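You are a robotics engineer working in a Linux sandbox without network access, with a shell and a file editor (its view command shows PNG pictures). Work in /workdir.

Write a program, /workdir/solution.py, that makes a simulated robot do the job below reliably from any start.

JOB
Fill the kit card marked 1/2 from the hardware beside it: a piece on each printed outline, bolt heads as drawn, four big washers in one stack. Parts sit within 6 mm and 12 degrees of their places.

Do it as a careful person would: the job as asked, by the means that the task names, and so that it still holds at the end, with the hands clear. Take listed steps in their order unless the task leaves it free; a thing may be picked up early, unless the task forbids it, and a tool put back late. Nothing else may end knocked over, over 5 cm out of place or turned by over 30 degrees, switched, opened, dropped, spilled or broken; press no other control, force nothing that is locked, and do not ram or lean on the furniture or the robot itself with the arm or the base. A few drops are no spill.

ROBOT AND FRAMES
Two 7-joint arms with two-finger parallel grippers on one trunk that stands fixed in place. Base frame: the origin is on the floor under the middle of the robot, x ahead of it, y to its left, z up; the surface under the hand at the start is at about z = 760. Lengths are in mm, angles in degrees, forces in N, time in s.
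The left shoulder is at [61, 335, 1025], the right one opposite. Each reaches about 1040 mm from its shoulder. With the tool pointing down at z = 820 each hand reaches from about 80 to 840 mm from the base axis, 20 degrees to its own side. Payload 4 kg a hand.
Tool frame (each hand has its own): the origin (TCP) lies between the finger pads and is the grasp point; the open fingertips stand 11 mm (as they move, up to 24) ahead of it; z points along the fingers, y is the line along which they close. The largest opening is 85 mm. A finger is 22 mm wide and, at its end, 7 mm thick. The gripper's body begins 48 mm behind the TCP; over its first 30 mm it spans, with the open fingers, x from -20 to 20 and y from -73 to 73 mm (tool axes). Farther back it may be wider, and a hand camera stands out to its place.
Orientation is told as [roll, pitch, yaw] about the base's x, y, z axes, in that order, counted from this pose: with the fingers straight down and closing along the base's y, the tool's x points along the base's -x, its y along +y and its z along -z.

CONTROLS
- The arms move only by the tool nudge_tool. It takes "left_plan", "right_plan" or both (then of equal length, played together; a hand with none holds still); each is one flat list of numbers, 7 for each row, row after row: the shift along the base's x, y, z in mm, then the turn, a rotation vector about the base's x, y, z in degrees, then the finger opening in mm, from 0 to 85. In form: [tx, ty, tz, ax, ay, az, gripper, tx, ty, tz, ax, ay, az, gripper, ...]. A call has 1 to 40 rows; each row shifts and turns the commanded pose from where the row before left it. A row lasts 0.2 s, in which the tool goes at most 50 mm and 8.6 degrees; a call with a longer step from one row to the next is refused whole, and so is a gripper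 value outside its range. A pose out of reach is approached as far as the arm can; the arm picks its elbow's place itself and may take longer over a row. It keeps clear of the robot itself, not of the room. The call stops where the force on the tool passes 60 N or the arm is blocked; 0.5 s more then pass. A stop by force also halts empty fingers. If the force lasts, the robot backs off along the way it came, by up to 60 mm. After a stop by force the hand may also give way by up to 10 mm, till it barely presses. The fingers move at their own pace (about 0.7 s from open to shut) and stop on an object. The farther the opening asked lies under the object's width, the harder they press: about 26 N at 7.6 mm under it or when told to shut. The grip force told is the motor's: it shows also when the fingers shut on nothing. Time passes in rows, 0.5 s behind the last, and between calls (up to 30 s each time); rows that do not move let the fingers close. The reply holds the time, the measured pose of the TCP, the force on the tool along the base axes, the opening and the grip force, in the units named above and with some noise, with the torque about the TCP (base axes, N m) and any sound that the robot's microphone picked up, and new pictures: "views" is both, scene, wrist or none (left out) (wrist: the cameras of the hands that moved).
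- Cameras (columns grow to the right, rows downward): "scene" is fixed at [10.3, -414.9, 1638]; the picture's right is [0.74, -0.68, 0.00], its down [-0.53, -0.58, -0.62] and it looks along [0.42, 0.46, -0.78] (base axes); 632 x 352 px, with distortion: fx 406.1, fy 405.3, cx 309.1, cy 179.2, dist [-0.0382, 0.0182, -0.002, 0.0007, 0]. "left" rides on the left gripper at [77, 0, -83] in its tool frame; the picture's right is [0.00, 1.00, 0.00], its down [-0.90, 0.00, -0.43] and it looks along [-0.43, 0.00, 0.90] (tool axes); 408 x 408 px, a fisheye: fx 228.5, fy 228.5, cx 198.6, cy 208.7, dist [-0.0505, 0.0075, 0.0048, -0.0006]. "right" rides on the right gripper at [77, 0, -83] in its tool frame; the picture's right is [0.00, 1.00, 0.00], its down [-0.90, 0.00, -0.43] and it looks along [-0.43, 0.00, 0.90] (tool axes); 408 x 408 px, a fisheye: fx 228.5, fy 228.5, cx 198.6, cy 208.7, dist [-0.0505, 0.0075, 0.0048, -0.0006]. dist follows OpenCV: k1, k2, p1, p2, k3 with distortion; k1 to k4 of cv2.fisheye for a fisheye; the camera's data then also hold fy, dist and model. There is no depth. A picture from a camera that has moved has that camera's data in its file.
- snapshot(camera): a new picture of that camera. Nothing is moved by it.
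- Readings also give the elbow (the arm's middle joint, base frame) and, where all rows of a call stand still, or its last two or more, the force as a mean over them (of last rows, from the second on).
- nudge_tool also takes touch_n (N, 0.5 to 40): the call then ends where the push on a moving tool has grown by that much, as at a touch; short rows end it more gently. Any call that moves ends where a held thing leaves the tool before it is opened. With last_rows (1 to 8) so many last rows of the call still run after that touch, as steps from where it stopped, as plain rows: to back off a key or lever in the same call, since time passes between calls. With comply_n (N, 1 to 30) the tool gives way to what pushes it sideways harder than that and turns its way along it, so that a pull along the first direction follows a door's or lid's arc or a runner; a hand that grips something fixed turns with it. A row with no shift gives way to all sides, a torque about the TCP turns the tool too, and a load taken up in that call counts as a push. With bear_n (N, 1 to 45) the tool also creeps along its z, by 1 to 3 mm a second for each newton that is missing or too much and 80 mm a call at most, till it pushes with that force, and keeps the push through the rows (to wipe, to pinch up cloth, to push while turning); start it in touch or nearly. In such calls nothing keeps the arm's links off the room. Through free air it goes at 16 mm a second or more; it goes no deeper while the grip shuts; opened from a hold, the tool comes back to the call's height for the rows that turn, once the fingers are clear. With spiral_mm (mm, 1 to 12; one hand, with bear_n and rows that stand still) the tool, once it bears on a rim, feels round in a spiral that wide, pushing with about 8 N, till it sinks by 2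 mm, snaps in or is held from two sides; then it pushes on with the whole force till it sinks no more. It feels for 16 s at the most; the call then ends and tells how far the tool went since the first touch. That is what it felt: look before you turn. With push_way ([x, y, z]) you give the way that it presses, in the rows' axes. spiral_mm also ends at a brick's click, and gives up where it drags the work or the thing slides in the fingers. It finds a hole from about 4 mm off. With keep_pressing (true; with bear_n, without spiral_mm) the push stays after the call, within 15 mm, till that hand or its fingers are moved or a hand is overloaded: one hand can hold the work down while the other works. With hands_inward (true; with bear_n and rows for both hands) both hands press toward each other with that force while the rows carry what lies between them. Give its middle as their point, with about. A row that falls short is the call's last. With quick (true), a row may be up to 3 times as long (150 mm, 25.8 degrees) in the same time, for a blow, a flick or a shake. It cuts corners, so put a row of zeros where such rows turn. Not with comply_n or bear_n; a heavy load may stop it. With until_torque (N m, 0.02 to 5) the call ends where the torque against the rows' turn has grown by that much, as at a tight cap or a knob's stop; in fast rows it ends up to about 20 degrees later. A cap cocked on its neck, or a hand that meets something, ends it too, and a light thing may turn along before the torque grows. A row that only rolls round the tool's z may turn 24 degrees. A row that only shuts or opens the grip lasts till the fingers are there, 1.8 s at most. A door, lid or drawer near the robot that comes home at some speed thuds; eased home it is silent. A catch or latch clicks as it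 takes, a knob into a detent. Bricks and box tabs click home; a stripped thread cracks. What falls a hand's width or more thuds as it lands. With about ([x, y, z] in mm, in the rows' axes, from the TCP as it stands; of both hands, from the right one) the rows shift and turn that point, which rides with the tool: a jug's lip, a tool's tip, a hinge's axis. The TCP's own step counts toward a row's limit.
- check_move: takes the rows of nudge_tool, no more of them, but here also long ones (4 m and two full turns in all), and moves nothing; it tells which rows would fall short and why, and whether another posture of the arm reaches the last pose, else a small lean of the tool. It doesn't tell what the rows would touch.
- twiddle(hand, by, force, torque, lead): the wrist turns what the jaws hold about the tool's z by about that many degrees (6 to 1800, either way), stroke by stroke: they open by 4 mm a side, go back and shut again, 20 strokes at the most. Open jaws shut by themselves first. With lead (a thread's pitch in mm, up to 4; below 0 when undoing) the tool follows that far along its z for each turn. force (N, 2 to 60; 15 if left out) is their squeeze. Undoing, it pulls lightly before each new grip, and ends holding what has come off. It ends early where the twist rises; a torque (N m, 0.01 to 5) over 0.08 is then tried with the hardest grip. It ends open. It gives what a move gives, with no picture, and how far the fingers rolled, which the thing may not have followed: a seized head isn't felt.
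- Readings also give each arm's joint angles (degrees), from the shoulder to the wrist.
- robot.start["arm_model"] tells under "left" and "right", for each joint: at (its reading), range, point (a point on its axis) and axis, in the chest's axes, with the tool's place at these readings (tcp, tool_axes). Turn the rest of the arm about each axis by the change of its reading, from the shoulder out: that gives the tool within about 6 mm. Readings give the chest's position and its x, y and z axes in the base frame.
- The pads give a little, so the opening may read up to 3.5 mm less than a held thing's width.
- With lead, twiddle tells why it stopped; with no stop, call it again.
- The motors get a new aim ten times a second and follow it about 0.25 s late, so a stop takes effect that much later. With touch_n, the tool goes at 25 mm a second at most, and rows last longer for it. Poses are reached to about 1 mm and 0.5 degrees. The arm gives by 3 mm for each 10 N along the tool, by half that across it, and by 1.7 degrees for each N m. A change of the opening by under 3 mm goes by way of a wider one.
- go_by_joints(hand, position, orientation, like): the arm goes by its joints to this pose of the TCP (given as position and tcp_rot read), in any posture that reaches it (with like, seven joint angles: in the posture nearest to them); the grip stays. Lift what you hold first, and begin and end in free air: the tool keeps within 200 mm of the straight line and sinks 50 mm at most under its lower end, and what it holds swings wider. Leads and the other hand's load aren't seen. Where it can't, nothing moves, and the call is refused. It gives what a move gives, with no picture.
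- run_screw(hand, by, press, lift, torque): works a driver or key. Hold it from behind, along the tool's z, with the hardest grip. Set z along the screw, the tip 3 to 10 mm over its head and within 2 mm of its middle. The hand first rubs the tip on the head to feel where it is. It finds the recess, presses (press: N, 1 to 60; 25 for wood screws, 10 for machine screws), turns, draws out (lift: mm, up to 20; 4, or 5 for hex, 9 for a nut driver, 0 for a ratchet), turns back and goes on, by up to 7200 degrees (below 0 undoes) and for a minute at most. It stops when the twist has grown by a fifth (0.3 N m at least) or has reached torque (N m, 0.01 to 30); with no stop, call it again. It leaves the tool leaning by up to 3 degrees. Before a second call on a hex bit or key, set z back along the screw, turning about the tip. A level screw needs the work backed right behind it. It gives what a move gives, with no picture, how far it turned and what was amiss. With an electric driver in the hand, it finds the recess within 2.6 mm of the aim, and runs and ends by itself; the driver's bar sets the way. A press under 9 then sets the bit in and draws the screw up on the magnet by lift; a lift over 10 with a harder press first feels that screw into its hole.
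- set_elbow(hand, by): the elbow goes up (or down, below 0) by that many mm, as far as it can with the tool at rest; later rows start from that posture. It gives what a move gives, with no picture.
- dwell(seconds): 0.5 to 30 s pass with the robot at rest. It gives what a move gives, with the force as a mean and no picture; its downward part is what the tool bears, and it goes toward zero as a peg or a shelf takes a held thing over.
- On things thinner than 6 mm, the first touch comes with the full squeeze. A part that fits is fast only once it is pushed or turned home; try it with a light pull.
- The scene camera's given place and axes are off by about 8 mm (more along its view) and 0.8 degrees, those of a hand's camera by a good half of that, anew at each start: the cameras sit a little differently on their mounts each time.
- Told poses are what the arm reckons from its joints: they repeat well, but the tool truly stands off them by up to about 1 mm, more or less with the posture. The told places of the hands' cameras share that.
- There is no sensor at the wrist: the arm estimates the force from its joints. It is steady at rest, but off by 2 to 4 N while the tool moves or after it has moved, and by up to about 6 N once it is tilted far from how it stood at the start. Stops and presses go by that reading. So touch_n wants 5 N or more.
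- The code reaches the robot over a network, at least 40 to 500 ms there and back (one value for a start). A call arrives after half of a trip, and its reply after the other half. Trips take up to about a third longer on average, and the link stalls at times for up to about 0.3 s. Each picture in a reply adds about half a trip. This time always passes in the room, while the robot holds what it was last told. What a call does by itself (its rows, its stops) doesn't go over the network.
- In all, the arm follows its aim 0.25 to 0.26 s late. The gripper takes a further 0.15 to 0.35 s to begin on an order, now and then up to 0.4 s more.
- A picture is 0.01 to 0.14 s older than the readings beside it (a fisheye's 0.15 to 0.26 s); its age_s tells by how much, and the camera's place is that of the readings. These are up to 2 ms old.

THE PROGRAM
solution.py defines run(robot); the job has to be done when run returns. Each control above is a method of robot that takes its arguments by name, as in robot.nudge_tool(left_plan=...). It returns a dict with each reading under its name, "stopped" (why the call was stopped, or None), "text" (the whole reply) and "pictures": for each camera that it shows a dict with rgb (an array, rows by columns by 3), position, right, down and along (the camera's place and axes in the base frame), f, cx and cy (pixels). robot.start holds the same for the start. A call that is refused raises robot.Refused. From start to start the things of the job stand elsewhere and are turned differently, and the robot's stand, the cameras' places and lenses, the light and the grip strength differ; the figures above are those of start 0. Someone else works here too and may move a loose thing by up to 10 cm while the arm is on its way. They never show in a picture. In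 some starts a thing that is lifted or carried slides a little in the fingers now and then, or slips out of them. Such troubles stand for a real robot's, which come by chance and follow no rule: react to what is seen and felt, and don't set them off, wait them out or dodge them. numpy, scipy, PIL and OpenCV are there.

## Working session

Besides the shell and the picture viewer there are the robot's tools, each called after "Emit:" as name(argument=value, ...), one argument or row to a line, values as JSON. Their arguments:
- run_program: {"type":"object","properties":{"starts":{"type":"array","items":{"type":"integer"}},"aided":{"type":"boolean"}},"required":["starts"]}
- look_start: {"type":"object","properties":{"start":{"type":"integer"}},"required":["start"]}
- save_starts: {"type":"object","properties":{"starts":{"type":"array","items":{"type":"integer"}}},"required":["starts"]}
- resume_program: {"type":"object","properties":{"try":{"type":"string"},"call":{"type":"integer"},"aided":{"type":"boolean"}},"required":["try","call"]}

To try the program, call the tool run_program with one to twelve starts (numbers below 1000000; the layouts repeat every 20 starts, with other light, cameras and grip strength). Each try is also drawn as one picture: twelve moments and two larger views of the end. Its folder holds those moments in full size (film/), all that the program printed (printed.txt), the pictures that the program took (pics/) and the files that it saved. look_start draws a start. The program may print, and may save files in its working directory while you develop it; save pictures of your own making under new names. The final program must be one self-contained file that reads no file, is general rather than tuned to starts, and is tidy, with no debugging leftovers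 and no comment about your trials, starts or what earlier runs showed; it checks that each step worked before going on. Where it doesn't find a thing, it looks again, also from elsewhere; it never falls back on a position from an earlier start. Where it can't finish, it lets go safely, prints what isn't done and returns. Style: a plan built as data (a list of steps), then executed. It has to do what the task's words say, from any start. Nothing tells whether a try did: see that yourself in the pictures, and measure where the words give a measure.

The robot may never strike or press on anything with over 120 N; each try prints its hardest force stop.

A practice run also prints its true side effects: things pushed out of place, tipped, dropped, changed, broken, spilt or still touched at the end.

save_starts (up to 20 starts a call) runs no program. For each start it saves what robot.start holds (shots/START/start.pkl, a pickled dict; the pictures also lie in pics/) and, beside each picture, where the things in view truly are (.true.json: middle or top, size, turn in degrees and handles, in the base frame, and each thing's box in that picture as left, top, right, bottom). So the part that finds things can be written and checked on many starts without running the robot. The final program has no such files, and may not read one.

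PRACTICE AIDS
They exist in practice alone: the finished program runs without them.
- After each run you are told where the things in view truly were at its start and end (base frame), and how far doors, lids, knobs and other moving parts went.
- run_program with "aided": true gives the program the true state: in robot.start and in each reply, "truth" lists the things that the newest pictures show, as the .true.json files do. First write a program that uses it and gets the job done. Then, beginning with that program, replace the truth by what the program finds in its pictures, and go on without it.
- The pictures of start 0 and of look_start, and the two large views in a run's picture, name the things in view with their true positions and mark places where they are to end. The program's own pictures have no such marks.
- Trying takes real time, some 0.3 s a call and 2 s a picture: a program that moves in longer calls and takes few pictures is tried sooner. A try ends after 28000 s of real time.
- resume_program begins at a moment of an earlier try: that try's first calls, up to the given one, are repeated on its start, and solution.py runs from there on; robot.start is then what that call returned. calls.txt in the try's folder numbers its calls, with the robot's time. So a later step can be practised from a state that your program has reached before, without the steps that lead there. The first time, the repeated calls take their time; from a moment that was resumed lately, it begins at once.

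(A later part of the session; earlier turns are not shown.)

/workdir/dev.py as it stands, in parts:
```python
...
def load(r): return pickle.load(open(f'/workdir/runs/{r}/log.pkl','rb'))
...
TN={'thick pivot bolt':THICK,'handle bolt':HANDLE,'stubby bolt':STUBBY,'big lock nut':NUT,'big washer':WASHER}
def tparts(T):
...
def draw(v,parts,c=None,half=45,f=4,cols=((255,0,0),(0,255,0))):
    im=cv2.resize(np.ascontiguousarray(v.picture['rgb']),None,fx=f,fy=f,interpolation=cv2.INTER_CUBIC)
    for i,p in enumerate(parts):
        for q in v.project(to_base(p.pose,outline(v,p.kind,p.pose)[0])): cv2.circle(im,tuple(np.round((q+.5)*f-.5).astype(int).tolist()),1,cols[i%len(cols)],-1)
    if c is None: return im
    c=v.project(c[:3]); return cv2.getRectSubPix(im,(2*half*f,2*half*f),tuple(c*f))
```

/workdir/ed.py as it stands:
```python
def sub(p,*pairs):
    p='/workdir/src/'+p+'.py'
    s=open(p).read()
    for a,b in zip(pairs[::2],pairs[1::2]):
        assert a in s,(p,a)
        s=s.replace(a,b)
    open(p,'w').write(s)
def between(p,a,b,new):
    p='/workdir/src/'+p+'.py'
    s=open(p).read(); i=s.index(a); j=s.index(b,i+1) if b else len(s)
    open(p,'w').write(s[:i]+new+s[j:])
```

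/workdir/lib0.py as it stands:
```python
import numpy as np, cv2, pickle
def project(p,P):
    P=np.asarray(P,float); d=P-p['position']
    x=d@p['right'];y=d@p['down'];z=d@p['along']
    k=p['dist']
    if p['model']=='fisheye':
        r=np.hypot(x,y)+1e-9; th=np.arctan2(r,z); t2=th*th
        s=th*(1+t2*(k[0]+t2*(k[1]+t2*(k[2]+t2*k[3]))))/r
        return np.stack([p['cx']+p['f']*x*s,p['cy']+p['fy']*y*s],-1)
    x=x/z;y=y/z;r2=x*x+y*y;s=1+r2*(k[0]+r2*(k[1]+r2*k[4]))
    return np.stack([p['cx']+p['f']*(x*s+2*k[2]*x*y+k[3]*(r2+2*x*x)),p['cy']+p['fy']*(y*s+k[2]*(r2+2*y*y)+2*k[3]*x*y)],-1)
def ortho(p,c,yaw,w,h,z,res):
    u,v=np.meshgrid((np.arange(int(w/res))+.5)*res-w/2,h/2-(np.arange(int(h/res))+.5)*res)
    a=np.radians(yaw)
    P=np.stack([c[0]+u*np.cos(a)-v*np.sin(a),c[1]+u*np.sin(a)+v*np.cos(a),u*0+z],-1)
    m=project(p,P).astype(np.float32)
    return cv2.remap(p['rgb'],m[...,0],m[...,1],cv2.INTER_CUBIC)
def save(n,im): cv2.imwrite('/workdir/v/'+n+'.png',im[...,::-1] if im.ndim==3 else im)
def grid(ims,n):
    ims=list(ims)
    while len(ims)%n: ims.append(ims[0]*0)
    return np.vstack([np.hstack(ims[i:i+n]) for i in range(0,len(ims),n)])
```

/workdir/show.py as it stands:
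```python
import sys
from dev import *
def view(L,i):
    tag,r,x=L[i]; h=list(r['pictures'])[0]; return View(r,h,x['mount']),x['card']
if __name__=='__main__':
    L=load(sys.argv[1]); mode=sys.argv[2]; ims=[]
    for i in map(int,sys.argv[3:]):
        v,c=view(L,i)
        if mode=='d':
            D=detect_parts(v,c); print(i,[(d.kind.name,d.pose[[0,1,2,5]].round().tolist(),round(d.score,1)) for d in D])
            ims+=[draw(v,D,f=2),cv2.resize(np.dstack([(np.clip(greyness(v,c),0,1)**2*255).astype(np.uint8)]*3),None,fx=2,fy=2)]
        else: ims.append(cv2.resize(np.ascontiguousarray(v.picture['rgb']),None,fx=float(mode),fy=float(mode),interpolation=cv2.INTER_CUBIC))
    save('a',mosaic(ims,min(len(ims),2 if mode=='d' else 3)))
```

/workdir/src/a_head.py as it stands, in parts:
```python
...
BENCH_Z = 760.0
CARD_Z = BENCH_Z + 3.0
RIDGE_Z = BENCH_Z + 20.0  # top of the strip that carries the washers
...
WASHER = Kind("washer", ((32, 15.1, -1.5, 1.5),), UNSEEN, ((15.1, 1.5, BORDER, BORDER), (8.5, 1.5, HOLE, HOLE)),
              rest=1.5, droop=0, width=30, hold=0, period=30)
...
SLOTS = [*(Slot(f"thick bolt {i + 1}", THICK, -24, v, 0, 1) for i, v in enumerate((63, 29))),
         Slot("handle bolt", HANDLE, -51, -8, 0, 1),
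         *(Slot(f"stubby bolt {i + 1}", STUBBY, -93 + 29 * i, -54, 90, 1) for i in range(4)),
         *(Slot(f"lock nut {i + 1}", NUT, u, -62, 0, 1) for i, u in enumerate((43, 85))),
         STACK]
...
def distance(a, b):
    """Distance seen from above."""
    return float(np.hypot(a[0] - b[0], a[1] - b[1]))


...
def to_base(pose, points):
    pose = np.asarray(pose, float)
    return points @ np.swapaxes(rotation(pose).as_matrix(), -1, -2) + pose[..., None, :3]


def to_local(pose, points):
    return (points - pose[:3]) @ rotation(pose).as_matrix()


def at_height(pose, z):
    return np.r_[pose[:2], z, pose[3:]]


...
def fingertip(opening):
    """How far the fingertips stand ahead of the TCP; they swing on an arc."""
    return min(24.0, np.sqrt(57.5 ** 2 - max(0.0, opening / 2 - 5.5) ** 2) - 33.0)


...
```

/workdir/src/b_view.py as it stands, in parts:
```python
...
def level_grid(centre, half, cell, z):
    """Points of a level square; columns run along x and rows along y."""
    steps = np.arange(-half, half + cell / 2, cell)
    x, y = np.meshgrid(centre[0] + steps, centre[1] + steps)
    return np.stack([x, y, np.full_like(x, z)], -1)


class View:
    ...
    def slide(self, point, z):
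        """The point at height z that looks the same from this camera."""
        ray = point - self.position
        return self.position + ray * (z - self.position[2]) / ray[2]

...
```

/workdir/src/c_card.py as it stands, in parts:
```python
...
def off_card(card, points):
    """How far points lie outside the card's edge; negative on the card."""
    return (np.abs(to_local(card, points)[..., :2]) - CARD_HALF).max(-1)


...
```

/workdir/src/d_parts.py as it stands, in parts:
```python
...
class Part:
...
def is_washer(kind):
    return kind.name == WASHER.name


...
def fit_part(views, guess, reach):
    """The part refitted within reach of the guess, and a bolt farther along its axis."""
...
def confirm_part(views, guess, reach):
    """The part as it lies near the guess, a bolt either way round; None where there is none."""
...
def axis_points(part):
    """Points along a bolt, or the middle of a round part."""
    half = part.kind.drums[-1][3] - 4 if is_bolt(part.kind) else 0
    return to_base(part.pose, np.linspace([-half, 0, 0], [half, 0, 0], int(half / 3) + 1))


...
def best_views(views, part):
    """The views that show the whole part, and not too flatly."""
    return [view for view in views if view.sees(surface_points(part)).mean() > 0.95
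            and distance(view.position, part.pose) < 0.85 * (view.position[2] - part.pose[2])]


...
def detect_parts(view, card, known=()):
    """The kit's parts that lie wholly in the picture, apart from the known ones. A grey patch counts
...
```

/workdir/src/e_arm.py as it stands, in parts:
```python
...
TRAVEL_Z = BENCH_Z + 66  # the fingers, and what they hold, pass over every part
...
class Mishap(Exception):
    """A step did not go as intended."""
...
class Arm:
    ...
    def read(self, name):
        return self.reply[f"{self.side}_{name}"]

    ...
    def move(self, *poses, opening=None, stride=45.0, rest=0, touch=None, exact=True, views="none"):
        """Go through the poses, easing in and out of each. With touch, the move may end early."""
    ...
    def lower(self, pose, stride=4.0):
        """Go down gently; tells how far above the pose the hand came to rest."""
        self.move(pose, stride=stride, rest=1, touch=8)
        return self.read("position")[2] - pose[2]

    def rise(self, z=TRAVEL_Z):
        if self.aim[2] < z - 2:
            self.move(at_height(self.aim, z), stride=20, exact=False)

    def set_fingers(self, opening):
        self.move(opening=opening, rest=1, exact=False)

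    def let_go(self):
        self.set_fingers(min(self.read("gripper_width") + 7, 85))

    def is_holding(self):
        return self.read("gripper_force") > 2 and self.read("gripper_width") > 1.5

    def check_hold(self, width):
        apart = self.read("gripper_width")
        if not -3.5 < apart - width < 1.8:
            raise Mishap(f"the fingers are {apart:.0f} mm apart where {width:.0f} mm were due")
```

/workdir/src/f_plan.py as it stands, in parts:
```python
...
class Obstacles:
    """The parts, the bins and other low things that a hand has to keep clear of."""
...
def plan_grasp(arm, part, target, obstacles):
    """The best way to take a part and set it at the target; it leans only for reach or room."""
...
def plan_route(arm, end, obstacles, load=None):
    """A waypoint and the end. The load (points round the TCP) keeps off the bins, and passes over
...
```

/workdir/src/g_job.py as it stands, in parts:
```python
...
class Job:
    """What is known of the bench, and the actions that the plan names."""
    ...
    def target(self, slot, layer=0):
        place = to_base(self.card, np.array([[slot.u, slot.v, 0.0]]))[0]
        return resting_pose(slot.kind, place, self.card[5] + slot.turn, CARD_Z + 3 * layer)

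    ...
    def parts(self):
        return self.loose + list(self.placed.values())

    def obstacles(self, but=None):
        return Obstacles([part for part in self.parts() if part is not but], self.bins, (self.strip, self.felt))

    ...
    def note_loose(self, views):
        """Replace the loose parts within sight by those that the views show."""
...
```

Emit:
run_program(
  starts=[45,46,48,49],
  aided=true,
)

```text
start 45: the program ran to its end; ended at 673 s after 230 calls; force stops 0; side effects: none; picture: runs/017_start45/film.png
truly, at the start (base frame, mm): pivot hardware card middle [561.0, 22.0, 761.0], turned -93.0 degrees; thick pivot bolt middle [535.0, 225.0, 770.0], turned 3.0 degrees; thick pivot bolt middle [530.0, 285.0, 770.0], turned -2.0 degrees; handle bolt middle [511.0, 397.0, 768.0], turned 123.0 degrees; stubby bolt middle [450.0, -136.0, 768.0], turned -2.0 degrees; stubby bolt middle [456.0, -191.0, 768.0], turned 5.0 degrees; stubby bolt middle [461.0, -282.0, 768.0], turned 9.0 degrees; stubby bolt middle [536.0, -165.0, 768.0], turned 21.0 degrees; big lock nut middle [569.0, -227.0, 768.0], turned 132.0 degrees; big lock nut middle [494.0, -348.0, 768.0], turned -25.0 degrees; big washer middle [635.0, -158.0, 781.0], turned -83.0 degrees; big washer middle [641.0, -208.0, 781.0], turned -83.0 degrees; big washer middle [647.0, -257.0, 781.0], turned -83.0 degrees; big washer middle [652.0, -307.0, 781.0], turned -83.0 degrees; washer strip middle [644.0, -232.0, 770.0], turned -83.0 degrees; reject bin middle [790.0, 175.0, 805.0], turned 90.0 degrees
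truly, at the end (base frame, mm): pivot hardware card middle [561.0, 22.0, 761.0], turned -93.0 degrees; thick pivot bolt middle [624.0, 40.0, 773.0], turned -93.0 degrees; thick pivot bolt middle [591.0, 43.0, 773.0], turned -94.0 degrees; handle bolt middle [556.0, 72.0, 770.0], turned -93.0 degrees; stubby bolt middle [509.0, 30.0, 770.0], turned -4.0 degrees; stubby bolt middle [513.0, 87.0, 770.0], turned -3.0 degrees; stubby bolt middle [510.0, 60.0, 770.0], turned -4.0 degrees; stubby bolt middle [514.0, 119.0, 770.0], turned -5.0 degrees; big lock nut middle [497.0, -18.0, 771.0], turned 147.0 degrees; big lock nut middle [495.0, -60.0, 771.0], turned -33.0 degrees; big washer middle [555.0, -67.0, 764.0], turned -78.0 degrees; big washer middle [555.0, -66.0, 767.0], turned -93.0 degrees; big washer middle [555.0, -66.0, 770.0], turned -97.0 degrees; big washer middle [555.0, -66.0, 773.0], turned -93.0 degrees; washer strip middle [644.0, -232.0, 770.0], turned -83.0 degrees
truly, parts that move: battery fan vanes turns from 0 (shut) to 180 (open) degrees: 0 at the start, 0 to 0 on the way, 0 at the end; battery fan speed dial turns from 0 (shut) to 120 (open) degrees: 0 at the start, 0 to 0 on the way, 0 at the end
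INJECT drop 103 look 1 w 30.4
washer stack: the right hand stopped short (injected: the held thing left); looking again
INJECT drop 122 lower 0 w 28.4
washer stack: the fingers are 0 mm apart where 30 mm were due; looking again
INJECT drop 152 look 4 w 30.4
washer stack: the right hand stopped short (injected: the held thing left); looking again
The card is filled.
calls 231 pics 93

start 46: the program ran to its end; ended at 753 s after 261 calls; force stops 0; side effects: none; picture: runs/017_start46/film.png
truly, at the start (base frame, mm): pivot hardware card middle [352.0, 105.0, 761.0], turned -85.0 degrees; thick pivot bolt middle [335.0, 275.0, 770.0], turned 3.0 degrees; thick pivot bolt middle [330.0, 335.0, 770.0], turned -2.0 degrees; handle bolt middle [323.0, 504.0, 768.0], turned 168.0 degrees; stubby bolt middle [281.0, -83.0, 768.0], turned -8.0 degrees; stubby bolt middle [316.0, -137.0, 768.0], turned 17.0 degrees; stubby bolt middle [346.0, -246.0, 768.0], turned -34.0 degrees; stubby bolt middle [362.0, -68.0, 768.0], turned 29.0 degrees; big lock nut middle [426.0, -290.0, 768.0], turned -26.0 degrees; big lock nut middle [207.0, -152.0, 768.0], turned 147.0 degrees; big washer middle [465.0, -74.0, 781.0], turned -101.0 degrees; big washer middle [456.0, -123.0, 781.0], turned -101.0 degrees; big washer middle [447.0, -172.0, 781.0], turned -101.0 degrees; big washer middle [437.0, -221.0, 781.0], turned -101.0 degrees; battery fan vanes middle [638.0, 392.0, 1025.0], turned to 0.0 degrees (shut 0.0, open 180.0); washer strip middle [451.0, -148.0, 770.0], turned -101.0 degrees
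truly, at the end (base frame, mm): pivot hardware card middle [356.0, 98.0, 761.0], turned -84.0 degrees; thick pivot bolt middle [417.0, 129.0, 773.0], turned -84.0 degrees; thick pivot bolt middle [381.0, 125.0, 773.0], turned -84.0 degrees; handle bolt middle [344.0, 147.0, 770.0], turned -84.0 degrees; stubby bolt middle [295.0, 156.0, 770.0], turned 6.0 degrees; stubby bolt middle [299.0, 127.0, 770.0], turned 6.0 degrees; stubby bolt middle [301.0, 98.0, 770.0], turned 6.0 degrees; stubby bolt middle [293.0, 184.0, 770.0], turned 6.0 degrees; big lock nut middle [304.0, 6.0, 771.0], turned -24.0 degrees; big lock nut middle [300.0, 48.0, 771.0], turned 156.0 degrees; big washer middle [363.0, 11.0, 764.0], turned -114.0 degrees; big washer middle [363.0, 11.0, 767.0], turned -123.0 degrees; big washer middle [363.0, 11.0, 770.0], turned -113.0 degrees; big washer middle [363.0, 11.0, 773.0], turned -113.0 degrees; battery fan vanes middle [638.0, 392.0, 1025.0], turned to 0.0 degrees (shut 0.0, open 180.0); washer strip middle [451.0, -148.0, 770.0], turned -101.0 degrees
truly, parts that move: battery fan vanes turns from 0 (shut) to 180 (open) degrees: 0 at the start, 0 to 0 on the way, 0 at the end
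INJECT drop 104 lower 3 w 30.4
washer stack: the fingers are 0 mm apart where 30 mm were due; looking again
INJECT drop 122 look 4 w 30.4
washer stack: the right hand stopped short (injected: the held thing left); looking again
INJECT drop 139 look 3 w 29.9
washer stack: the right hand stopped short (injected: the held thing left); looking again
washer stack: the fingers are 0 mm apart where 30 mm were due; looking again
fill: the right hand stopped short (stopped in row 3 (right hand): the held thing left the tool; the commanded pose is now the measured one)
washer stack: the fingers are 0 mm apart where 30 mm were due; looking again
fill: the left hand stopped short (stopped in row 3 (left hand): the held thing left the tool; the commanded pose is now the measured one)
The card is filled.
calls 262 pics 110

start 48: the program ran to its end; ended at 996 s after 325 calls; force stops 0; side effects: none; picture: runs/017_start48/film.png
truly, at the start (base frame, mm): pivot hardware card middle [340.0, 9.0, 761.0], turned -94.0 degrees; thick pivot bolt middle [335.0, 175.0, 770.0], turned 3.0 degrees; thick pivot bolt middle [330.0, 235.0, 770.0], turned -2.0 degrees; handle bolt middle [301.0, 347.0, 768.0], turned 40.0 degrees; stubby bolt middle [284.0, -175.0, 768.0], turned 11.0 degrees; stubby bolt middle [242.0, -242.0, 768.0], turned 14.0 degrees; stubby bolt middle [379.0, -336.0, 768.0], turned 25.0 degrees; stubby bolt middle [357.0, -200.0, 768.0], turned 0.0 degrees; big lock nut middle [433.0, -424.0, 768.0], turned -148.0 degrees; big lock nut middle [367.0, -259.0, 768.0], turned -62.0 degrees; big washer middle [454.0, -192.0, 781.0], turned -93.0 degrees; big washer middle [452.0, -242.0, 781.0], turned -93.0 degrees; big washer middle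 [450.0, -292.0, 781.0], turned -93.0 degrees; big washer middle [448.0, -342.0, 781.0], turned -93.0 degrees; battery fan vanes middle [639.0, 292.0, 1025.0], turned to 0.0 degrees (shut 0.0, open 180.0); reject bin middle [590.0, 125.0, 805.0], turned 90.0 degrees
truly, at the end (base frame, mm): pivot hardware card middle [340.0, 9.0, 761.0], turned -94.0 degrees; thick pivot bolt middle [406.0, 30.0, 773.0], turned -94.0 degrees; thick pivot bolt middle [371.0, 31.0, 773.0], turned -94.0 degrees; handle bolt middle [338.0, 61.0, 770.0], turned -94.0 degrees; stubby bolt middle [294.0, 105.0, 770.0], turned -4.0 degrees; stubby bolt middle [290.0, 45.0, 770.0], turned -4.0 degrees; stubby bolt middle [288.0, 18.0, 770.0], turned -4.0 degrees; stubby bolt middle [291.0, 76.0, 770.0], turned -4.0 degrees; big lock nut middle [274.0, -73.0, 771.0], turned -154.0 degrees; big lock nut middle [276.0, -31.0, 771.0], turned -34.0 degrees; big washer middle [332.0, -79.0, 764.0], turned -97.0 degrees; big washer middle [332.0, -79.0, 773.0], turned -95.0 degrees; big washer middle [332.0, -79.0, 767.0], turned -94.0 degrees; big washer middle [332.0, -79.0, 770.0], turned -96.0 degrees; battery fan vanes middle [639.0, 292.0, 1025.0], turned to 0.0 degrees (shut 0.0, open 180.0); washer strip middle [448.0, -266.0, 770.0], turned -94.0 degrees
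truly, parts that move: battery fan vanes turns from 0 (shut) to 180 (open) degrees: 0 at the start, 0 to 0 on the way, 0 at the end
INJECT drop 103 look 2 w 30.5
washer stack: the right hand stopped short (injected: the held thing left); looking again
INJECT drop 134 look 0 w 30.5
washer stack: the right hand stopped short (injected: the held thing left); looking again
washer stack: the washer is no longer where it was seen; looking again
INJECT drop 166 look 7 w 30.5
washer stack: the right hand stopped short (injected: the held thing left); looking again
lock nut 2: the fingers met something above the lock nut; looking again
lock nut 2: the fingers met something above the lock nut; looking again
washer stack: the fingers are 20 mm apart where 30 mm were due; looking again
The card is filled.
calls 326 pics 154

start 49: the program ran to its end; ended at 550 s after 185 calls; force stops 0; side effects: none; picture: runs/017_start49/film.png
truly, at the start (base frame, mm): pivot hardware card middle [336.0, -5.0, 761.0], turned -88.0 degrees; thick pivot bolt middle [341.0, 167.0, 770.0], turned 3.0 degrees; thick pivot bolt middle [330.0, 235.0, 770.0], turned -2.0 degrees; handle bolt middle [365.0, 340.0, 768.0], turned 100.0 degrees; stubby bolt middle [269.0, -170.0, 768.0], turned 0.0 degrees; stubby bolt middle [345.0, -240.0, 768.0], turned -17.0 degrees; stubby bolt middle [248.0, -269.0, 768.0], turned 8.0 degrees; stubby bolt middle [357.0, -187.0, 768.0], turned 8.0 degrees; big lock nut middle [261.0, -363.0, 768.0], turned -178.0 degrees; big lock nut middle [468.0, -436.0, 768.0], turned -103.0 degrees; big washer middle [458.0, -218.0, 781.0], turned -96.0 degrees; big washer middle [452.0, -267.0, 781.0], turned -96.0 degrees; big washer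 middle [447.0, -317.0, 781.0], turned -96.0 degrees; big washer middle [441.0, -367.0, 781.0], turned -96.0 degrees; battery fan vanes middle [639.0, 292.0, 1025.0], turned to 0.0 degrees (shut 0.0, open 180.0); reject bin middle [590.0, 125.0, 805.0], turned 90.0 degrees
truly, at the end (base frame, mm): pivot hardware card middle [337.0, -6.0, 761.0], turned -88.0 degrees; thick pivot bolt middle [400.0, 20.0, 773.0], turned -88.0 degrees; thick pivot bolt middle [364.0, 19.0, 773.0], turned -88.0 degrees; handle bolt middle [328.0, 45.0, 770.0], turned -88.0 degrees; stubby bolt middle [281.0, 84.0, 770.0], turned 3.0 degrees; stubby bolt middle [282.0, 27.0, 770.0], turned 3.0 degrees; stubby bolt middle [284.0, -4.0, 770.0], turned 3.0 degrees; stubby bolt middle [280.0, 55.0, 770.0], turned 4.0 degrees; big lock nut middle [261.0, -363.0, 768.0], turned -178.0 degrees; big lock nut middle [468.0, -436.0, 768.0], turned -103.0 degrees; big washer middle [370.0, -138.0, 761.0], turned -98.0 degrees; big washer middle [452.0, -267.0, 781.0], turned -96.0 degrees; big washer middle [447.0, -317.0, 781.0], turned -96.0 degrees; big washer middle [441.0, -367.0, 781.0], turned -96.0 degrees; battery fan vanes middle [639.0, 292.0, 1025.0], turned to 0.0 degrees (shut 0.0, open 180.0); washer strip middle [449.0, -292.0, 770.0], turned -96.0 degrees
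truly, parts that move: battery fan vanes turns from 0 (shut) to 180 (open) degrees: 0 at the start, 0 to 0 on the way, 0 at the end
INJECT drop 103 look 5 w 30.3
washer stack: the right hand stopped short (injected: the held thing left); looking again
washer stack: the fingers are 0 mm apart where 30 mm were due; looking again
fill: the right hand stopped short (stopped in row 3 (right hand): the held thing left the tool; the commanded pose is now the measured one)
washer stack: the fingers are 0 mm apart where 30 mm were due; looking again
fill: the left hand stopped short (stopped in row 3 (left hand): the held thing left the tool; the commanded pose is now the measured one)
washer stack: the fingers are 0 mm apart where 30 mm were due; looking again
fill: the right hand stopped short (stopped in row 3 (right hand): the held thing left the tool; the commanded pose is now the measured one)
washer stack: the fingers are 0 mm apart where 30 mm were due; looking again
fill: the left hand stopped short (stopped in row 3 (left hand): the held thing left the tool; the commanded pose is now the measured one)
washer stack: the fingers are 0 mm apart where 30 mm were due; looking again
fill: the right hand stopped short (stopped in row 3 (right hand): the held thing left the tool; the commanded pose is now the measured one)
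Not done: lock nut 1, lock nut 2, washer stack
calls 186 pics 88
```

```bash
cd /workdir && cat > t_fail.py <<'E'
import sys
from dev import *
from show import view
# show the close look before each transfer that failed or took a stray
ims=[]
for run in sys.argv[1:]:
    L=load(run); T=open(f'/workdir/runs/{run}/out.txt').read().split('\n')
    for i,(tag,r,x) in enumerate(L):
        if tag!='transfer/look_down_on/look': continue
        n=next(k for k,l in enumerate(T) if l.startswith(f'{i} '))
        ok=any('transfer/let_go' in t for t,_,_ in L[i:i+9])
        seen=T[n+1].strip()
        if ok and not ('washer' in seen and '781.5' not in seen): continue
        h=list(r['pictures'])[0]; v,c=view(L,i); p=to_base(np.r_[r[h+'_position'],r[h+'_tcp_rot']],np.array([[-55.,0,-95]]))[0]
        near=[(t['name'],t['centre'],t['tilt']) for t in r['truth'] if t['name'] in TN and distance(t['centre'],p)<25]
        print(run,i,'ok' if ok else 'FAIL',seen[13:],near,[(L[i+k][1][h+'_position'],L[i+k][1][h+'_tcp_rot'][2],L[i+k][1][h+'_gripper_width']) for k in (2,3)])
        ims.append(draw(v,[],p,half=60,f=3))
save('a',mosaic(ims[:15],5))
E
python t_fail.py 017_start45 017_start46 017_start48 017_start49 | head -15
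```

```text
017_start45 98 FAIL washer[634.9, -158.4, 781.5, 96.8]:3.55 0.0s [('big washer', [635.0, -158.0, 781.0], 0)] [([635.4, -158.4, 800.6], -82.9, 46.4), ([635.1, -158.3, 801.3], -83.3, 30.4)]
017_start45 116 FAIL washer[610.8, -131.0, 761.5, -83.5]:2.26 0.0s [('big washer', [611.0, -132.0, 769.0], 33)] [([610.3, -131.4, 781.7], 126.6, 46.0), ([610.8, -131.5, 783.8], 126.6, 28.4)]
017_start45 147 FAIL washer[646.7, -257.7, 781.5, -83.5]:3.60 0.0s [('big washer', [647.0, -257.0, 781.0], 0)] [([646.4, -257.3, 801.6], 96.4, 46.4), ([646.5, -257.3, 801.9], 96.4, 30.4)]
017_start45 165 ok washer[503.3, -278.6, 761.5, -83.5]:3.22 0.0s [('big washer', [503.0, -278.0, 761.0], 0)] [([503.1, -278.8, 781.5], -173.3, 46.4), ([503.6, -278.1, 783.7], -173.6, 30.4)]
017_start46 98 FAIL washer[465.6, -73.5, 781.5, 79.4]:3.05 0.0s [('big washer', [465.0, -74.0, 781.0], 0)] [([465.9, -73.6, 801.5], -100.7, 46.0), ([466.1, -73.6, 801.8], -100.7, 30.4)]
017_start46 117 FAIL washer[456.1, -122.6, 781.5, -100.5]:3.10 0.0s [('big washer', [456.0, -123.0, 781.0], 0)] [([455.6, -122.7, 801.3], -100.7, 46.5), ([456.1, -122.3, 801.5], -100.3, 30.4)]
017_start46 134 FAIL washer[365.8, -88.0, 761.5, -100.0]:2.98 0.0s [('big washer', [366.0, -89.0, 761.0], 0)] [([366.0, -87.9, 781.9], 169.8, 46.5), ([366.2, -88.0, 783.7], 169.8, 29.9)]
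017_start46 152 FAIL washer[361.4, -41.6, 761.5, -100.5]:2.89 0.0s [('big washer', [361.0, -43.0, 761.0], 0)] [([361.9, -41.8, 783.7], 169.5, 46.5), ([362.8, -40.1, 786.9], 169.1, 0.0)]
017_start46 168 FAIL washer[362.7, -39.6, 761.5, -100.5]:3.12 0.0s [('big washer', [362.0, -39.0, 761.0], 0)] [([363.4, -39.6, 783.8], 49.7, 46.5), ([362.9, -41.1, 786.6], 49.7, 0.0)]
017_start46 183 ok washer[361.1, -39.1, 761.5, 79.4]:2.93 0.0s [('big washer', [361.0, -39.0, 761.0], 0)] [([361.0, -39.2, 782.0], -70.5, 46.5), ([361.1, -38.7, 783.6], -70.5, 30.4)]
017_start48 98 FAIL washer[453.6, -191.5, 781.5, 87.5]:3.58 0.0s [('big washer', [454.0, -192.0, 781.0], 0)] [([453.2, -192.3, 801.4], -92.5, 45.9), ([453.6, -192.1, 801.2], -92.5, 30.5)]
017_start48 116 ok washer[401.6, -178.3, 761.5, -92.3]:3.65 0.0s [('big washer', [403.0, -178.0, 761.0], 0)] [([402.0, -177.8, 781.5], 147.8, 45.9), ([402.3, -177.9, 783.2], 147.8, 29.7)]
017_start48 129 FAIL washer[451.7, -241.5, 781.5, -92.3]:3.52 0.0s [('big washer', [452.0, -242.0, 781.0], 0)] [([452.1, -241.5, 802.2], -92.5, 46.4), ([452.0, -241.6, 802.3], -92.1, 30.5)]
017_start48 146 FAIL None 0.0s [('big washer', [450.0, -292.0, 781.0], 0)] [([331.8, -77.6, 815.5], -94.4, 0.0), ([331.8, -78.2, 789.2], -94.0, 0.0)]
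017_start48 161 FAIL washer[449.3, -291.4, 781.5, 87.4]:3.54 0.0s [('big washer', [450.0, -292.0, 781.0], 0)] [([449.1, -291.0, 802.2], -92.7, 45.9), ([449.2, -290.9, 802.3], -92.7, 30.5)]
```

View /workdir/v/a.png

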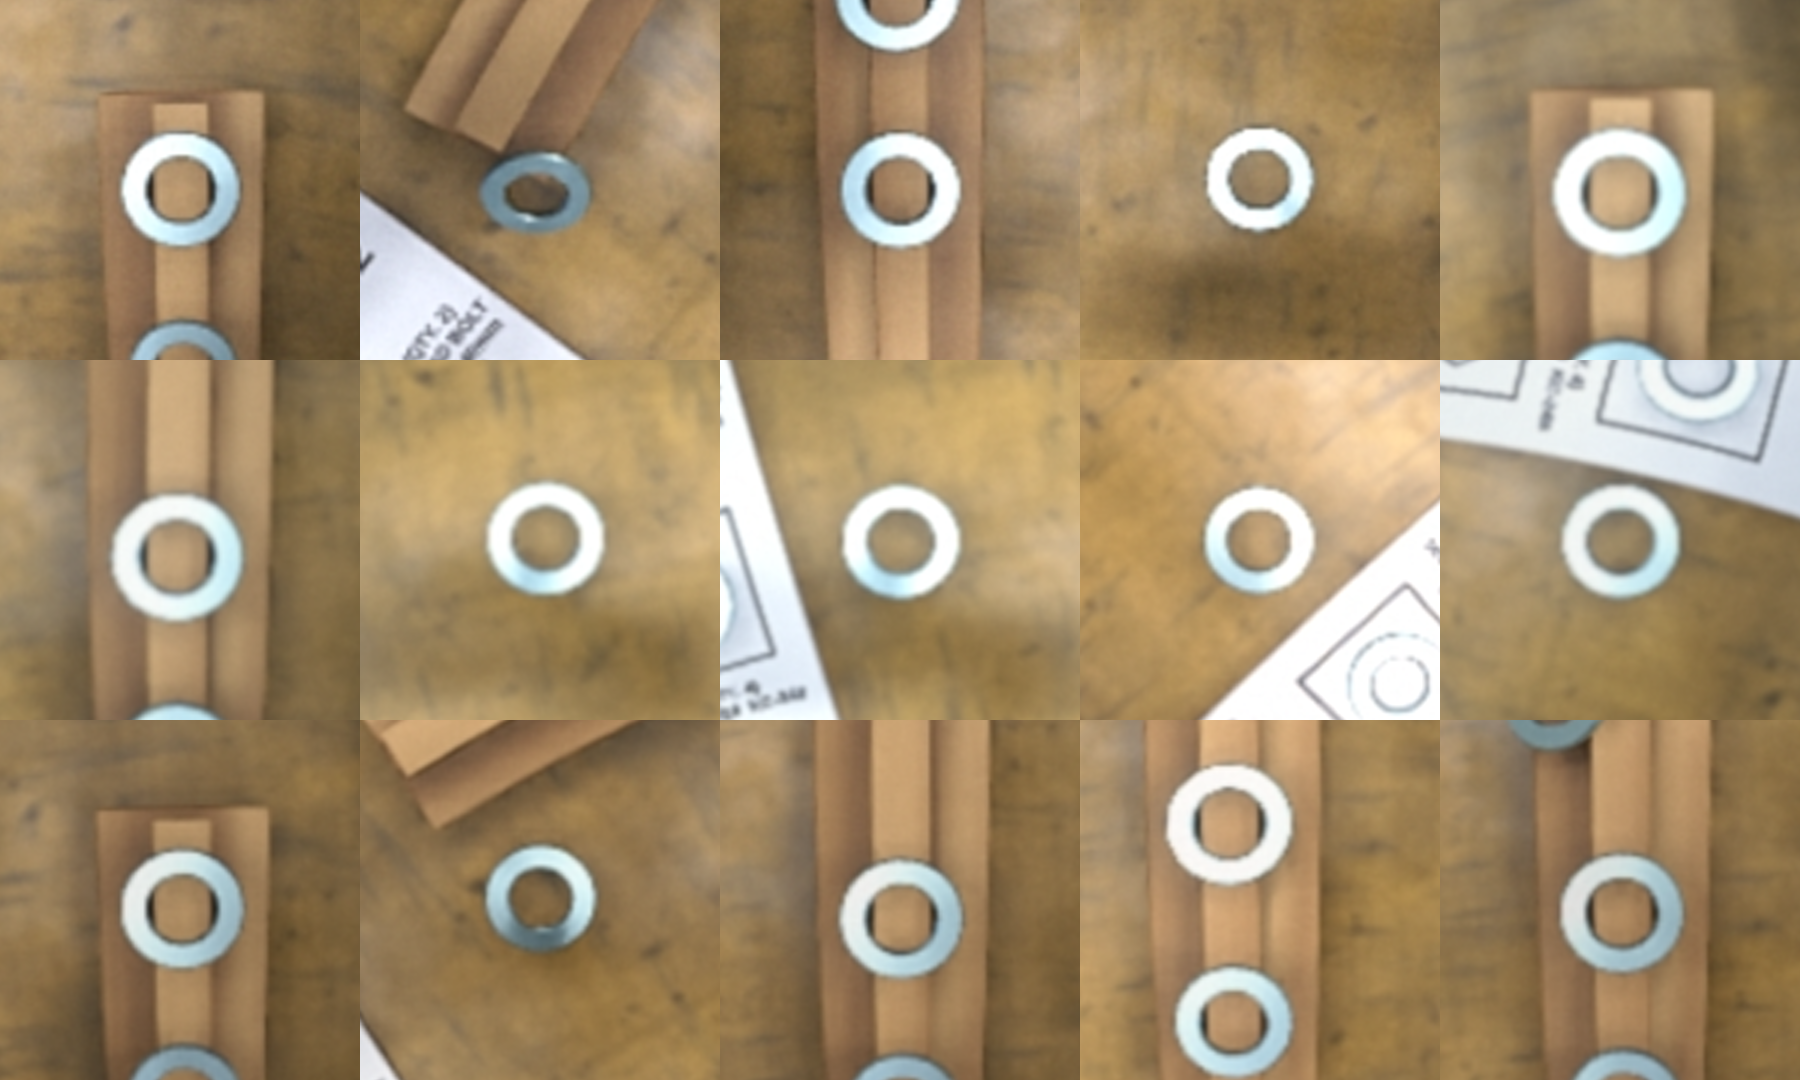

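```bash
cd /workdir && python t_fail.py 017_start48 | tail -n +4; grep -v "fit_card\|None" runs/017_start48/out.txt | awk '/^139 /,/^142 /' | grep "confirm\|detect" | cut -c1-260 | head -14; python - <<'E'
import cv2
im=cv2.imread('v/a.png'); print(im.shape); cv2.imwrite('v/a.png',im[360:])
E
```

```text
017_start48 146 FAIL None 0.0s [('big washer', [450.0, -292.0, 781.0], 0)] [([331.8, -77.6, 815.5], -94.4, 0.0), ([331.8, -78.2, 789.2], -94.0, 0.0)]
017_start48 161 FAIL washer[449.3, -291.4, 781.5, 87.4]:3.54 0.0s [('big washer', [450.0, -292.0, 781.0], 0)] [([449.1, -291.0, 802.2], -92.7, 45.9), ([449.2, -290.9, 802.3], -92.7, 30.5)]
017_start48 178 ok washer[316.0, -260.3, 761.5, 87.4]:3.31 0.0s [('big washer', [317.0, -260.0, 761.0], 0)] [([316.6, -260.0, 781.8], 177.4, 45.9), ([316.5, -260.1, 783.6], 177.3, 30.5)]
017_start48 214 FAIL lock nut[436.1, -237.2, 768.0, -10.0]:2.27 0.1s [('big washer', [437.0, -236.0, 777.0], 28)] [([436.1, -237.1, 801.4], -69.8, 40.0), ([435.8, -237.5, 825.7], -69.8, 40.0)]
017_start48 226 FAIL lock nut[435.4, -235.2, 768.0, -2.0]:2.15 0.1s [('big washer', [437.0, -236.0, 777.0], 28)] [([436.2, -235.6, 801.9], -121.9, 40.0), ([435.8, -235.3, 826.0], -121.9, 40.0)]
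017_start48 275 FAIL washer[435.6, -238.0, 761.5, 87.4]:3.25 0.0s [('big washer', [437.0, -236.0, 777.0], 28)] [([436.4, -238.5, 793.1], -92.7, 46.4), ([441.2, -236.4, 804.2], -92.8, 19.7)]
017_start48 293 ok washer[419.6, -230.8, 761.5, 87.4]:2.07 0.0s [('big washer', [424.0, -232.0, 771.0], 38)] [([412.8, -230.7, 782.1], 177.4, 45.9), ([413.2, -230.4, 783.3], 177.4, 30.5)]
     detect_parts (lock nut[431.2, -423.7, 768.0, -28.0]:2.84, washer[446.2, -341.0, 781.5, 0.0]:3.38, washer[448.3, -291.4, 781.5, 0.0]:3.58, lock nut[366.0, -258.3, 768.0, 2.0]:2.88, washer[437.2, -238.0, 761.5, 0.0]:3.54) 1.6s
     detect_parts (lock nut[431.4, -423.3, 768.0, -24.0]:3.11, washer[446.3, -341.1, 781.5, 0.0]:3.73, washer[448.5, -291.2, 781.5, 0.0]:3.58, lock nut[366.4, -258.1, 768.0, 2.0]:2.68, washer[437.2, -227.6, 761.5, 0.0]:3.18) 1.3s
     detect_parts (lock nut[431.6, -424.3, 768.0, 18.0]:2.66, washer[447.4, -291.3, 781.5, 0.0]:3.03, lock nut[366.3, -258.5, 768.0, -12.0]:2.73, lock nut[442.1, -236.8, 768.0, 24.0]:2.81) 1.0s
     confirm_part lock nut[431.4, -423.4, 768.0, -24.0]:3.11 0.1s
     confirm_part washer[446.3, -341.1, 781.5, 0.0]:3.55 0.0s
     confirm_part washer[448.5, -291.3, 781.5, 0.0]:3.58 0.0s
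     confirm_part lock nut[366.3, -258.2, 768.0, 2.0]:2.73 0.3s
     confirm_part washer[437.2, -238.0, 761.5, 0.0]:1.75 0.0s
     confirm_part lock nut[431.4, -423.3, 768.0, -24.0]:3.11 0.1s
     confirm_part washer[446.3, -341.1, 781.5, 0.0]:3.55 0.0s
     confirm_part washer[448.5, -291.3, 781.5, 0.0]:3.58 0.0s
     confirm_part lock nut[366.2, -258.2, 768.0, 2.0]:2.73 0.2s
     confirm_part washer[436.9, -227.4, 761.5, 0.0]:1.63 0.0s
     confirm_part lock nut[431.4, -423.3, 768.0, 36.0]:3.11 0.1s
(720, 1800, 3)
```

View /workdir/v/a.png

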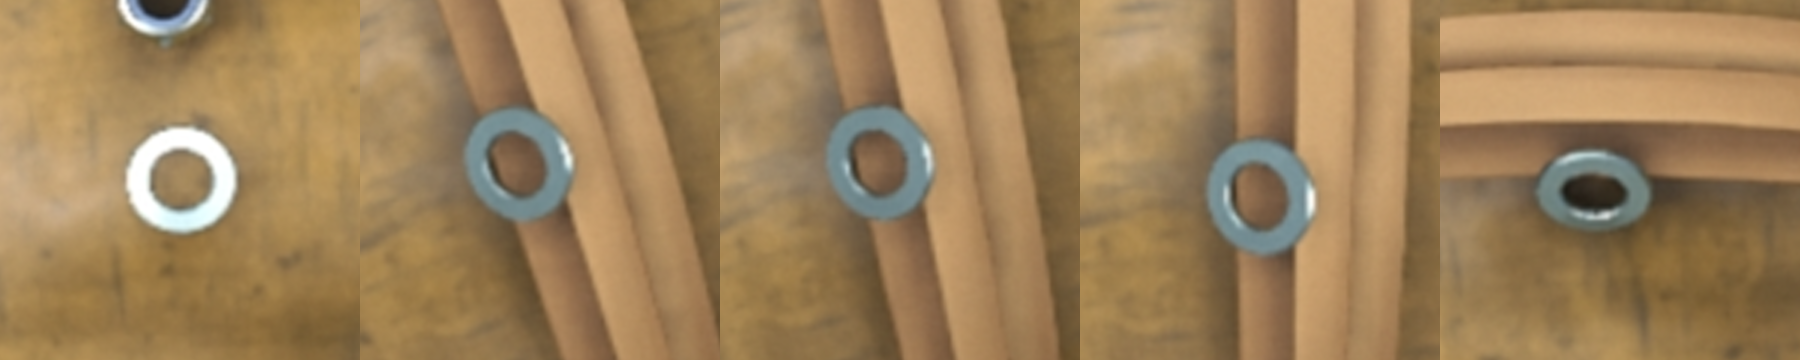

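```bash
cd /workdir && python - <<'E'
from ed import sub, between
sub('d_parts','def surface_points','''def triangulate(views, view, part):
    """A part found in one view, confirmed in all that show it. They tell, too, whether a washer
    lies on the bench or on the ridge, or leans on the strip between them."""
    views = best_views(views, part) or [view]
    if part.kind is WASHER:
        fits = {level: fit_part(views, Part(WASHER, np.r_[view.slide(part.pose[:3], level + 1.5), 0, 0, 0]), 3)
                for level in (BENCH_Z, RIDGE_Z, *LEANING_LEVELS)}
        part = fits[max(fits, key=lambda level: fits[level].score - 0.2 * (level in LEANING_LEVELS))]
    return confirm_part(views, part, 3)


def surface_points''','''FAINT = 0.9  # the same for bright washers on the white card
''','''FAINT = 0.9  # the same for bright washers on the white card
LEANING_LEVELS = (BENCH_Z + 8, BENCH_Z + 15)
''')
sub('c_card','def trace_lines','''def edge_points(card):
    grid = to_base(card, level_grid((0, 0), 120, 3.0, 0.0).reshape(-1, 3))
    return grid[np.abs(off_card(card, grid) + 4) < 4]


def trace_lines''')
sub('g_job','''        found = [(part, view) for view in views for part in detect_parts(view, self.card, self.placed.values())]
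        fits = [confirm_part(best_views(views, part) or [view], part, 3) for part, view in found]
''','''        fits = [triangulate(views, view, part)
                for view in views for part in detect_parts(view, self.card, self.placed.values())]
''','''        return Obstacles([part for part in self.parts() if part is not but], self.bins, (self.strip, self.felt))
''','''        """What is in the way, apart from the given part; to one thinner than the card, its edge is."""
        edge = [edge_points(self.card)] if but and but.pose[2] < CARD_Z else []
        return Obstacles([part for part in self.parts() if part is not but], self.bins, [self.strip, self.felt, *edge])
''','''            arm.let_go()
        arm.rise()

    def transfer''','''        if arm.opening == 0 or arm.is_holding():
            arm.let_go()
        arm.rise()

    def take(self, arm, kind, grasp):
        """Go down and close on a part. Where that fails, the fingers will be set elsewhere next time."""
        blocked = arm.lower(grasp.pick, stride=5) > 3
        tips = to_base(arm.aim, np.array([[0, sign * (grasp.opening / 2 + 4), -fingertip(grasp.opening)]
                                          for sign in (1, -1)]))
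        try:
            if blocked and not is_washer(kind):  # a leaning washer stands higher than it seems
                raise Mishap(f"the fingers met something above the {kind.name}")
            arm.set_fingers(0)
            arm.check_hold(grasp.width)
        except Mishap:
            self.felt = np.vstack([self.felt, tips])
            raise

    def transfer''')
between('g_job','        pick, place, opening, width = plan_grasp','        try:\n            arm.rise()','''        pick, place, opening, width = grasp = plan_grasp(arm, seen, self.target(slot, layer), obstacles)
        load = to_local(pick, axis_points(seen))
        arm.move(*plan_route(arm, at_height(pick, TRAVEL_Z), obstacles), opening=opening)
        self.take(arm, part.kind, grasp)
''')
sub('g_job','''        grasp = plan_grasp(arm, part, self.target(slot, layer), self.obstacles(but=part))
''','''        card, obstacles = self.card, self.obstacles(but=part)
        grasp = plan_grasp(arm, part, self.target(slot, layer), obstacles)
''','''        card, obstacles = self.card, self.obstacles()
''','')
E
cat > t_lev.py <<'E'
import sys
from dev import *
from show import view
from multiprocessing import Pool
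def one(d):
    L=pickle.load(open(d+'/log.pkl','rb')); out=[]; groups=[]
    for i,(tag,r,x) in enumerate(L):
        if tag.startswith(('survey','inspect')) and r['pictures']:
            if groups and groups[-1][-1]==i-1 and L[i-1][0]==tag: groups[-1].append(i)
            else: groups.append([i])
    class R: start=L[0][1]
    for g in groups[:10]:
        j=Job(R); V=[view(L,i)[0] for i in g]; j.card=L[g[-1]][2]['card']
        T={tuple(t['centre']):t for i in g for t in L[i][1]['truth'] if t['name'] in TN}.values()
        j.placed=dict(enumerate(p for p in tparts(T) if min(distance(p.pose,j.target(s)) for s in SLOTS)<6))
        j.note_loose(V)
        for p in j.loose:
            t=min(T,key=lambda t:distance(t['centre'],p.pose)); e=p.pose[:3]-t['centre']
            if TN[t['name']].name!=p.kind.name or abs(e).max()>3.5 or 10<t['tilt']<50: out.append((g[0],p.kind.name,p.pose[:3].round().tolist(),round(p.score,1),len(best_views(V,p)),t['centre'],t['tilt']))
    return d.split('/')[-1],out
with Pool(8) as P:
    for r in P.imap(one,sorted(sum([glob.glob(f'/workdir/runs/{a}*') for a in sys.argv[1:]],[]))): print(*r)
E
nproc; time python t_lev.py 011 012 013 017 | cut -c1-600
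```

```text
2
011_start1 []
011_start10 []
011_start6 []
011_start7 []
011_start8 []
011_start9 []
012_start11 []
012_start12 []
012_start13 []
012_start14 [(55, 'stubby bolt', [660.0, -567.0, 768.0], 1.6, 0, [540.0, -381.0, 781.0], 0)]
012_start15 [(44, 'washer', [556.0, -395.0, 762.0], 2.4, 0, [550.0, -375.0, 781.0], 0), (55, 'stubby bolt', [510.0, -114.0, 771.0], 2.4, 1, [507.0, -60.0, 773.0], 60), (55, 'stubby bolt', [658.0, -617.0, 768.0], 1.9, 0, [554.0, -425.0, 781.0], 0)]
012_start16 [(44, 'handle bolt', [371.0, -222.0, 768.0], 2.3, 1, [342.0, -222.0, 768.0], 6)]
012_start17 []
012_start18 []
012_start19 []
013_start21 [(44, 'washer', [550.0, -337.0, 762.0], 2.5, 0, [545.0, -316.0, 781.0], 0)]
013_start24 []
013_start32 []
013_start38 []
017_start45 [(65, 'stubby bolt', [789.0, -349.0, 768.0], 2.2, 0, [652.0, -307.0, 781.0], 0), (108, 'lock nut', [611.0, -133.0, 768.0], 1.8, 1, [611.0, -132.0, 769.0], 33), (108, 'stubby bolt', [699.0, -25.0, 768.0], 1.6, 0, [624.0, 40.0, 773.0], 2), (112, 'washer', [612.0, -136.0, 762.0], 3.0, 3, [611.0, -132.0, 769.0], 33), (127, 'stubby bolt', [789.0, -349.0, 768.0], 2.1, 0, [652.0, -307.0, 781.0], 0)]
017_start46 [(55, 'stubby bolt', [561.0, -416.0, 768.0], 1.6, 0, [426.0, -290.0, 768.0], 0), (127, 'lock nut', [561.0, -406.0, 768.0], 1.6, 0, [426.0, -290.0, 768.0], 0), (148, 'washer', [454.0, -192.0, 762.0], 2.5, 0, [447.0, -172.0, 781.0], 0)]
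017_start48 [(139, 'washer', [436.0, -235.0, 776.0], 3.2, 2, [437.0, -236.0, 777.0], 28), (142, 'lock nut', [439.0, -243.0, 768.0], 2.9, 0, [437.0, -236.0, 777.0], 28), (142, 'washer', [455.0, -313.0, 762.0], 2.3, 0, [450.0, -292.0, 781.0], 0), (151, 'washer', [436.0, -235.0, 776.0], 2.8, 2, [437.0, -236.0, 777.0], 28), (151, 'lock nut', [557.0, -439.0, 768.0], 1.8, 0, [433.0, -424.0, 768.0], 0), (155, 'lock nut', [439.0, -242.0, 768.0], 3.0, 0, [437.0, -236.0, 777.0], 28), (171, 'washer', [436.0, -235.0, 776.0], 3.2, 2, [437.0, -236.0, 777.0], 28)]
017_start49 [(108, 'lock nut', [560.0, -443.0, 768.0], 1.6, 0, [468.0, -436.0, 768.0], 0), (128, 'stubby bolt', [497.0, 27.0, 768.0], 2.5, 0, [399.0, 21.0, 773.0], 2)]
real	6m56.677s
user	13m15.003s
sys	0m9.273s
```

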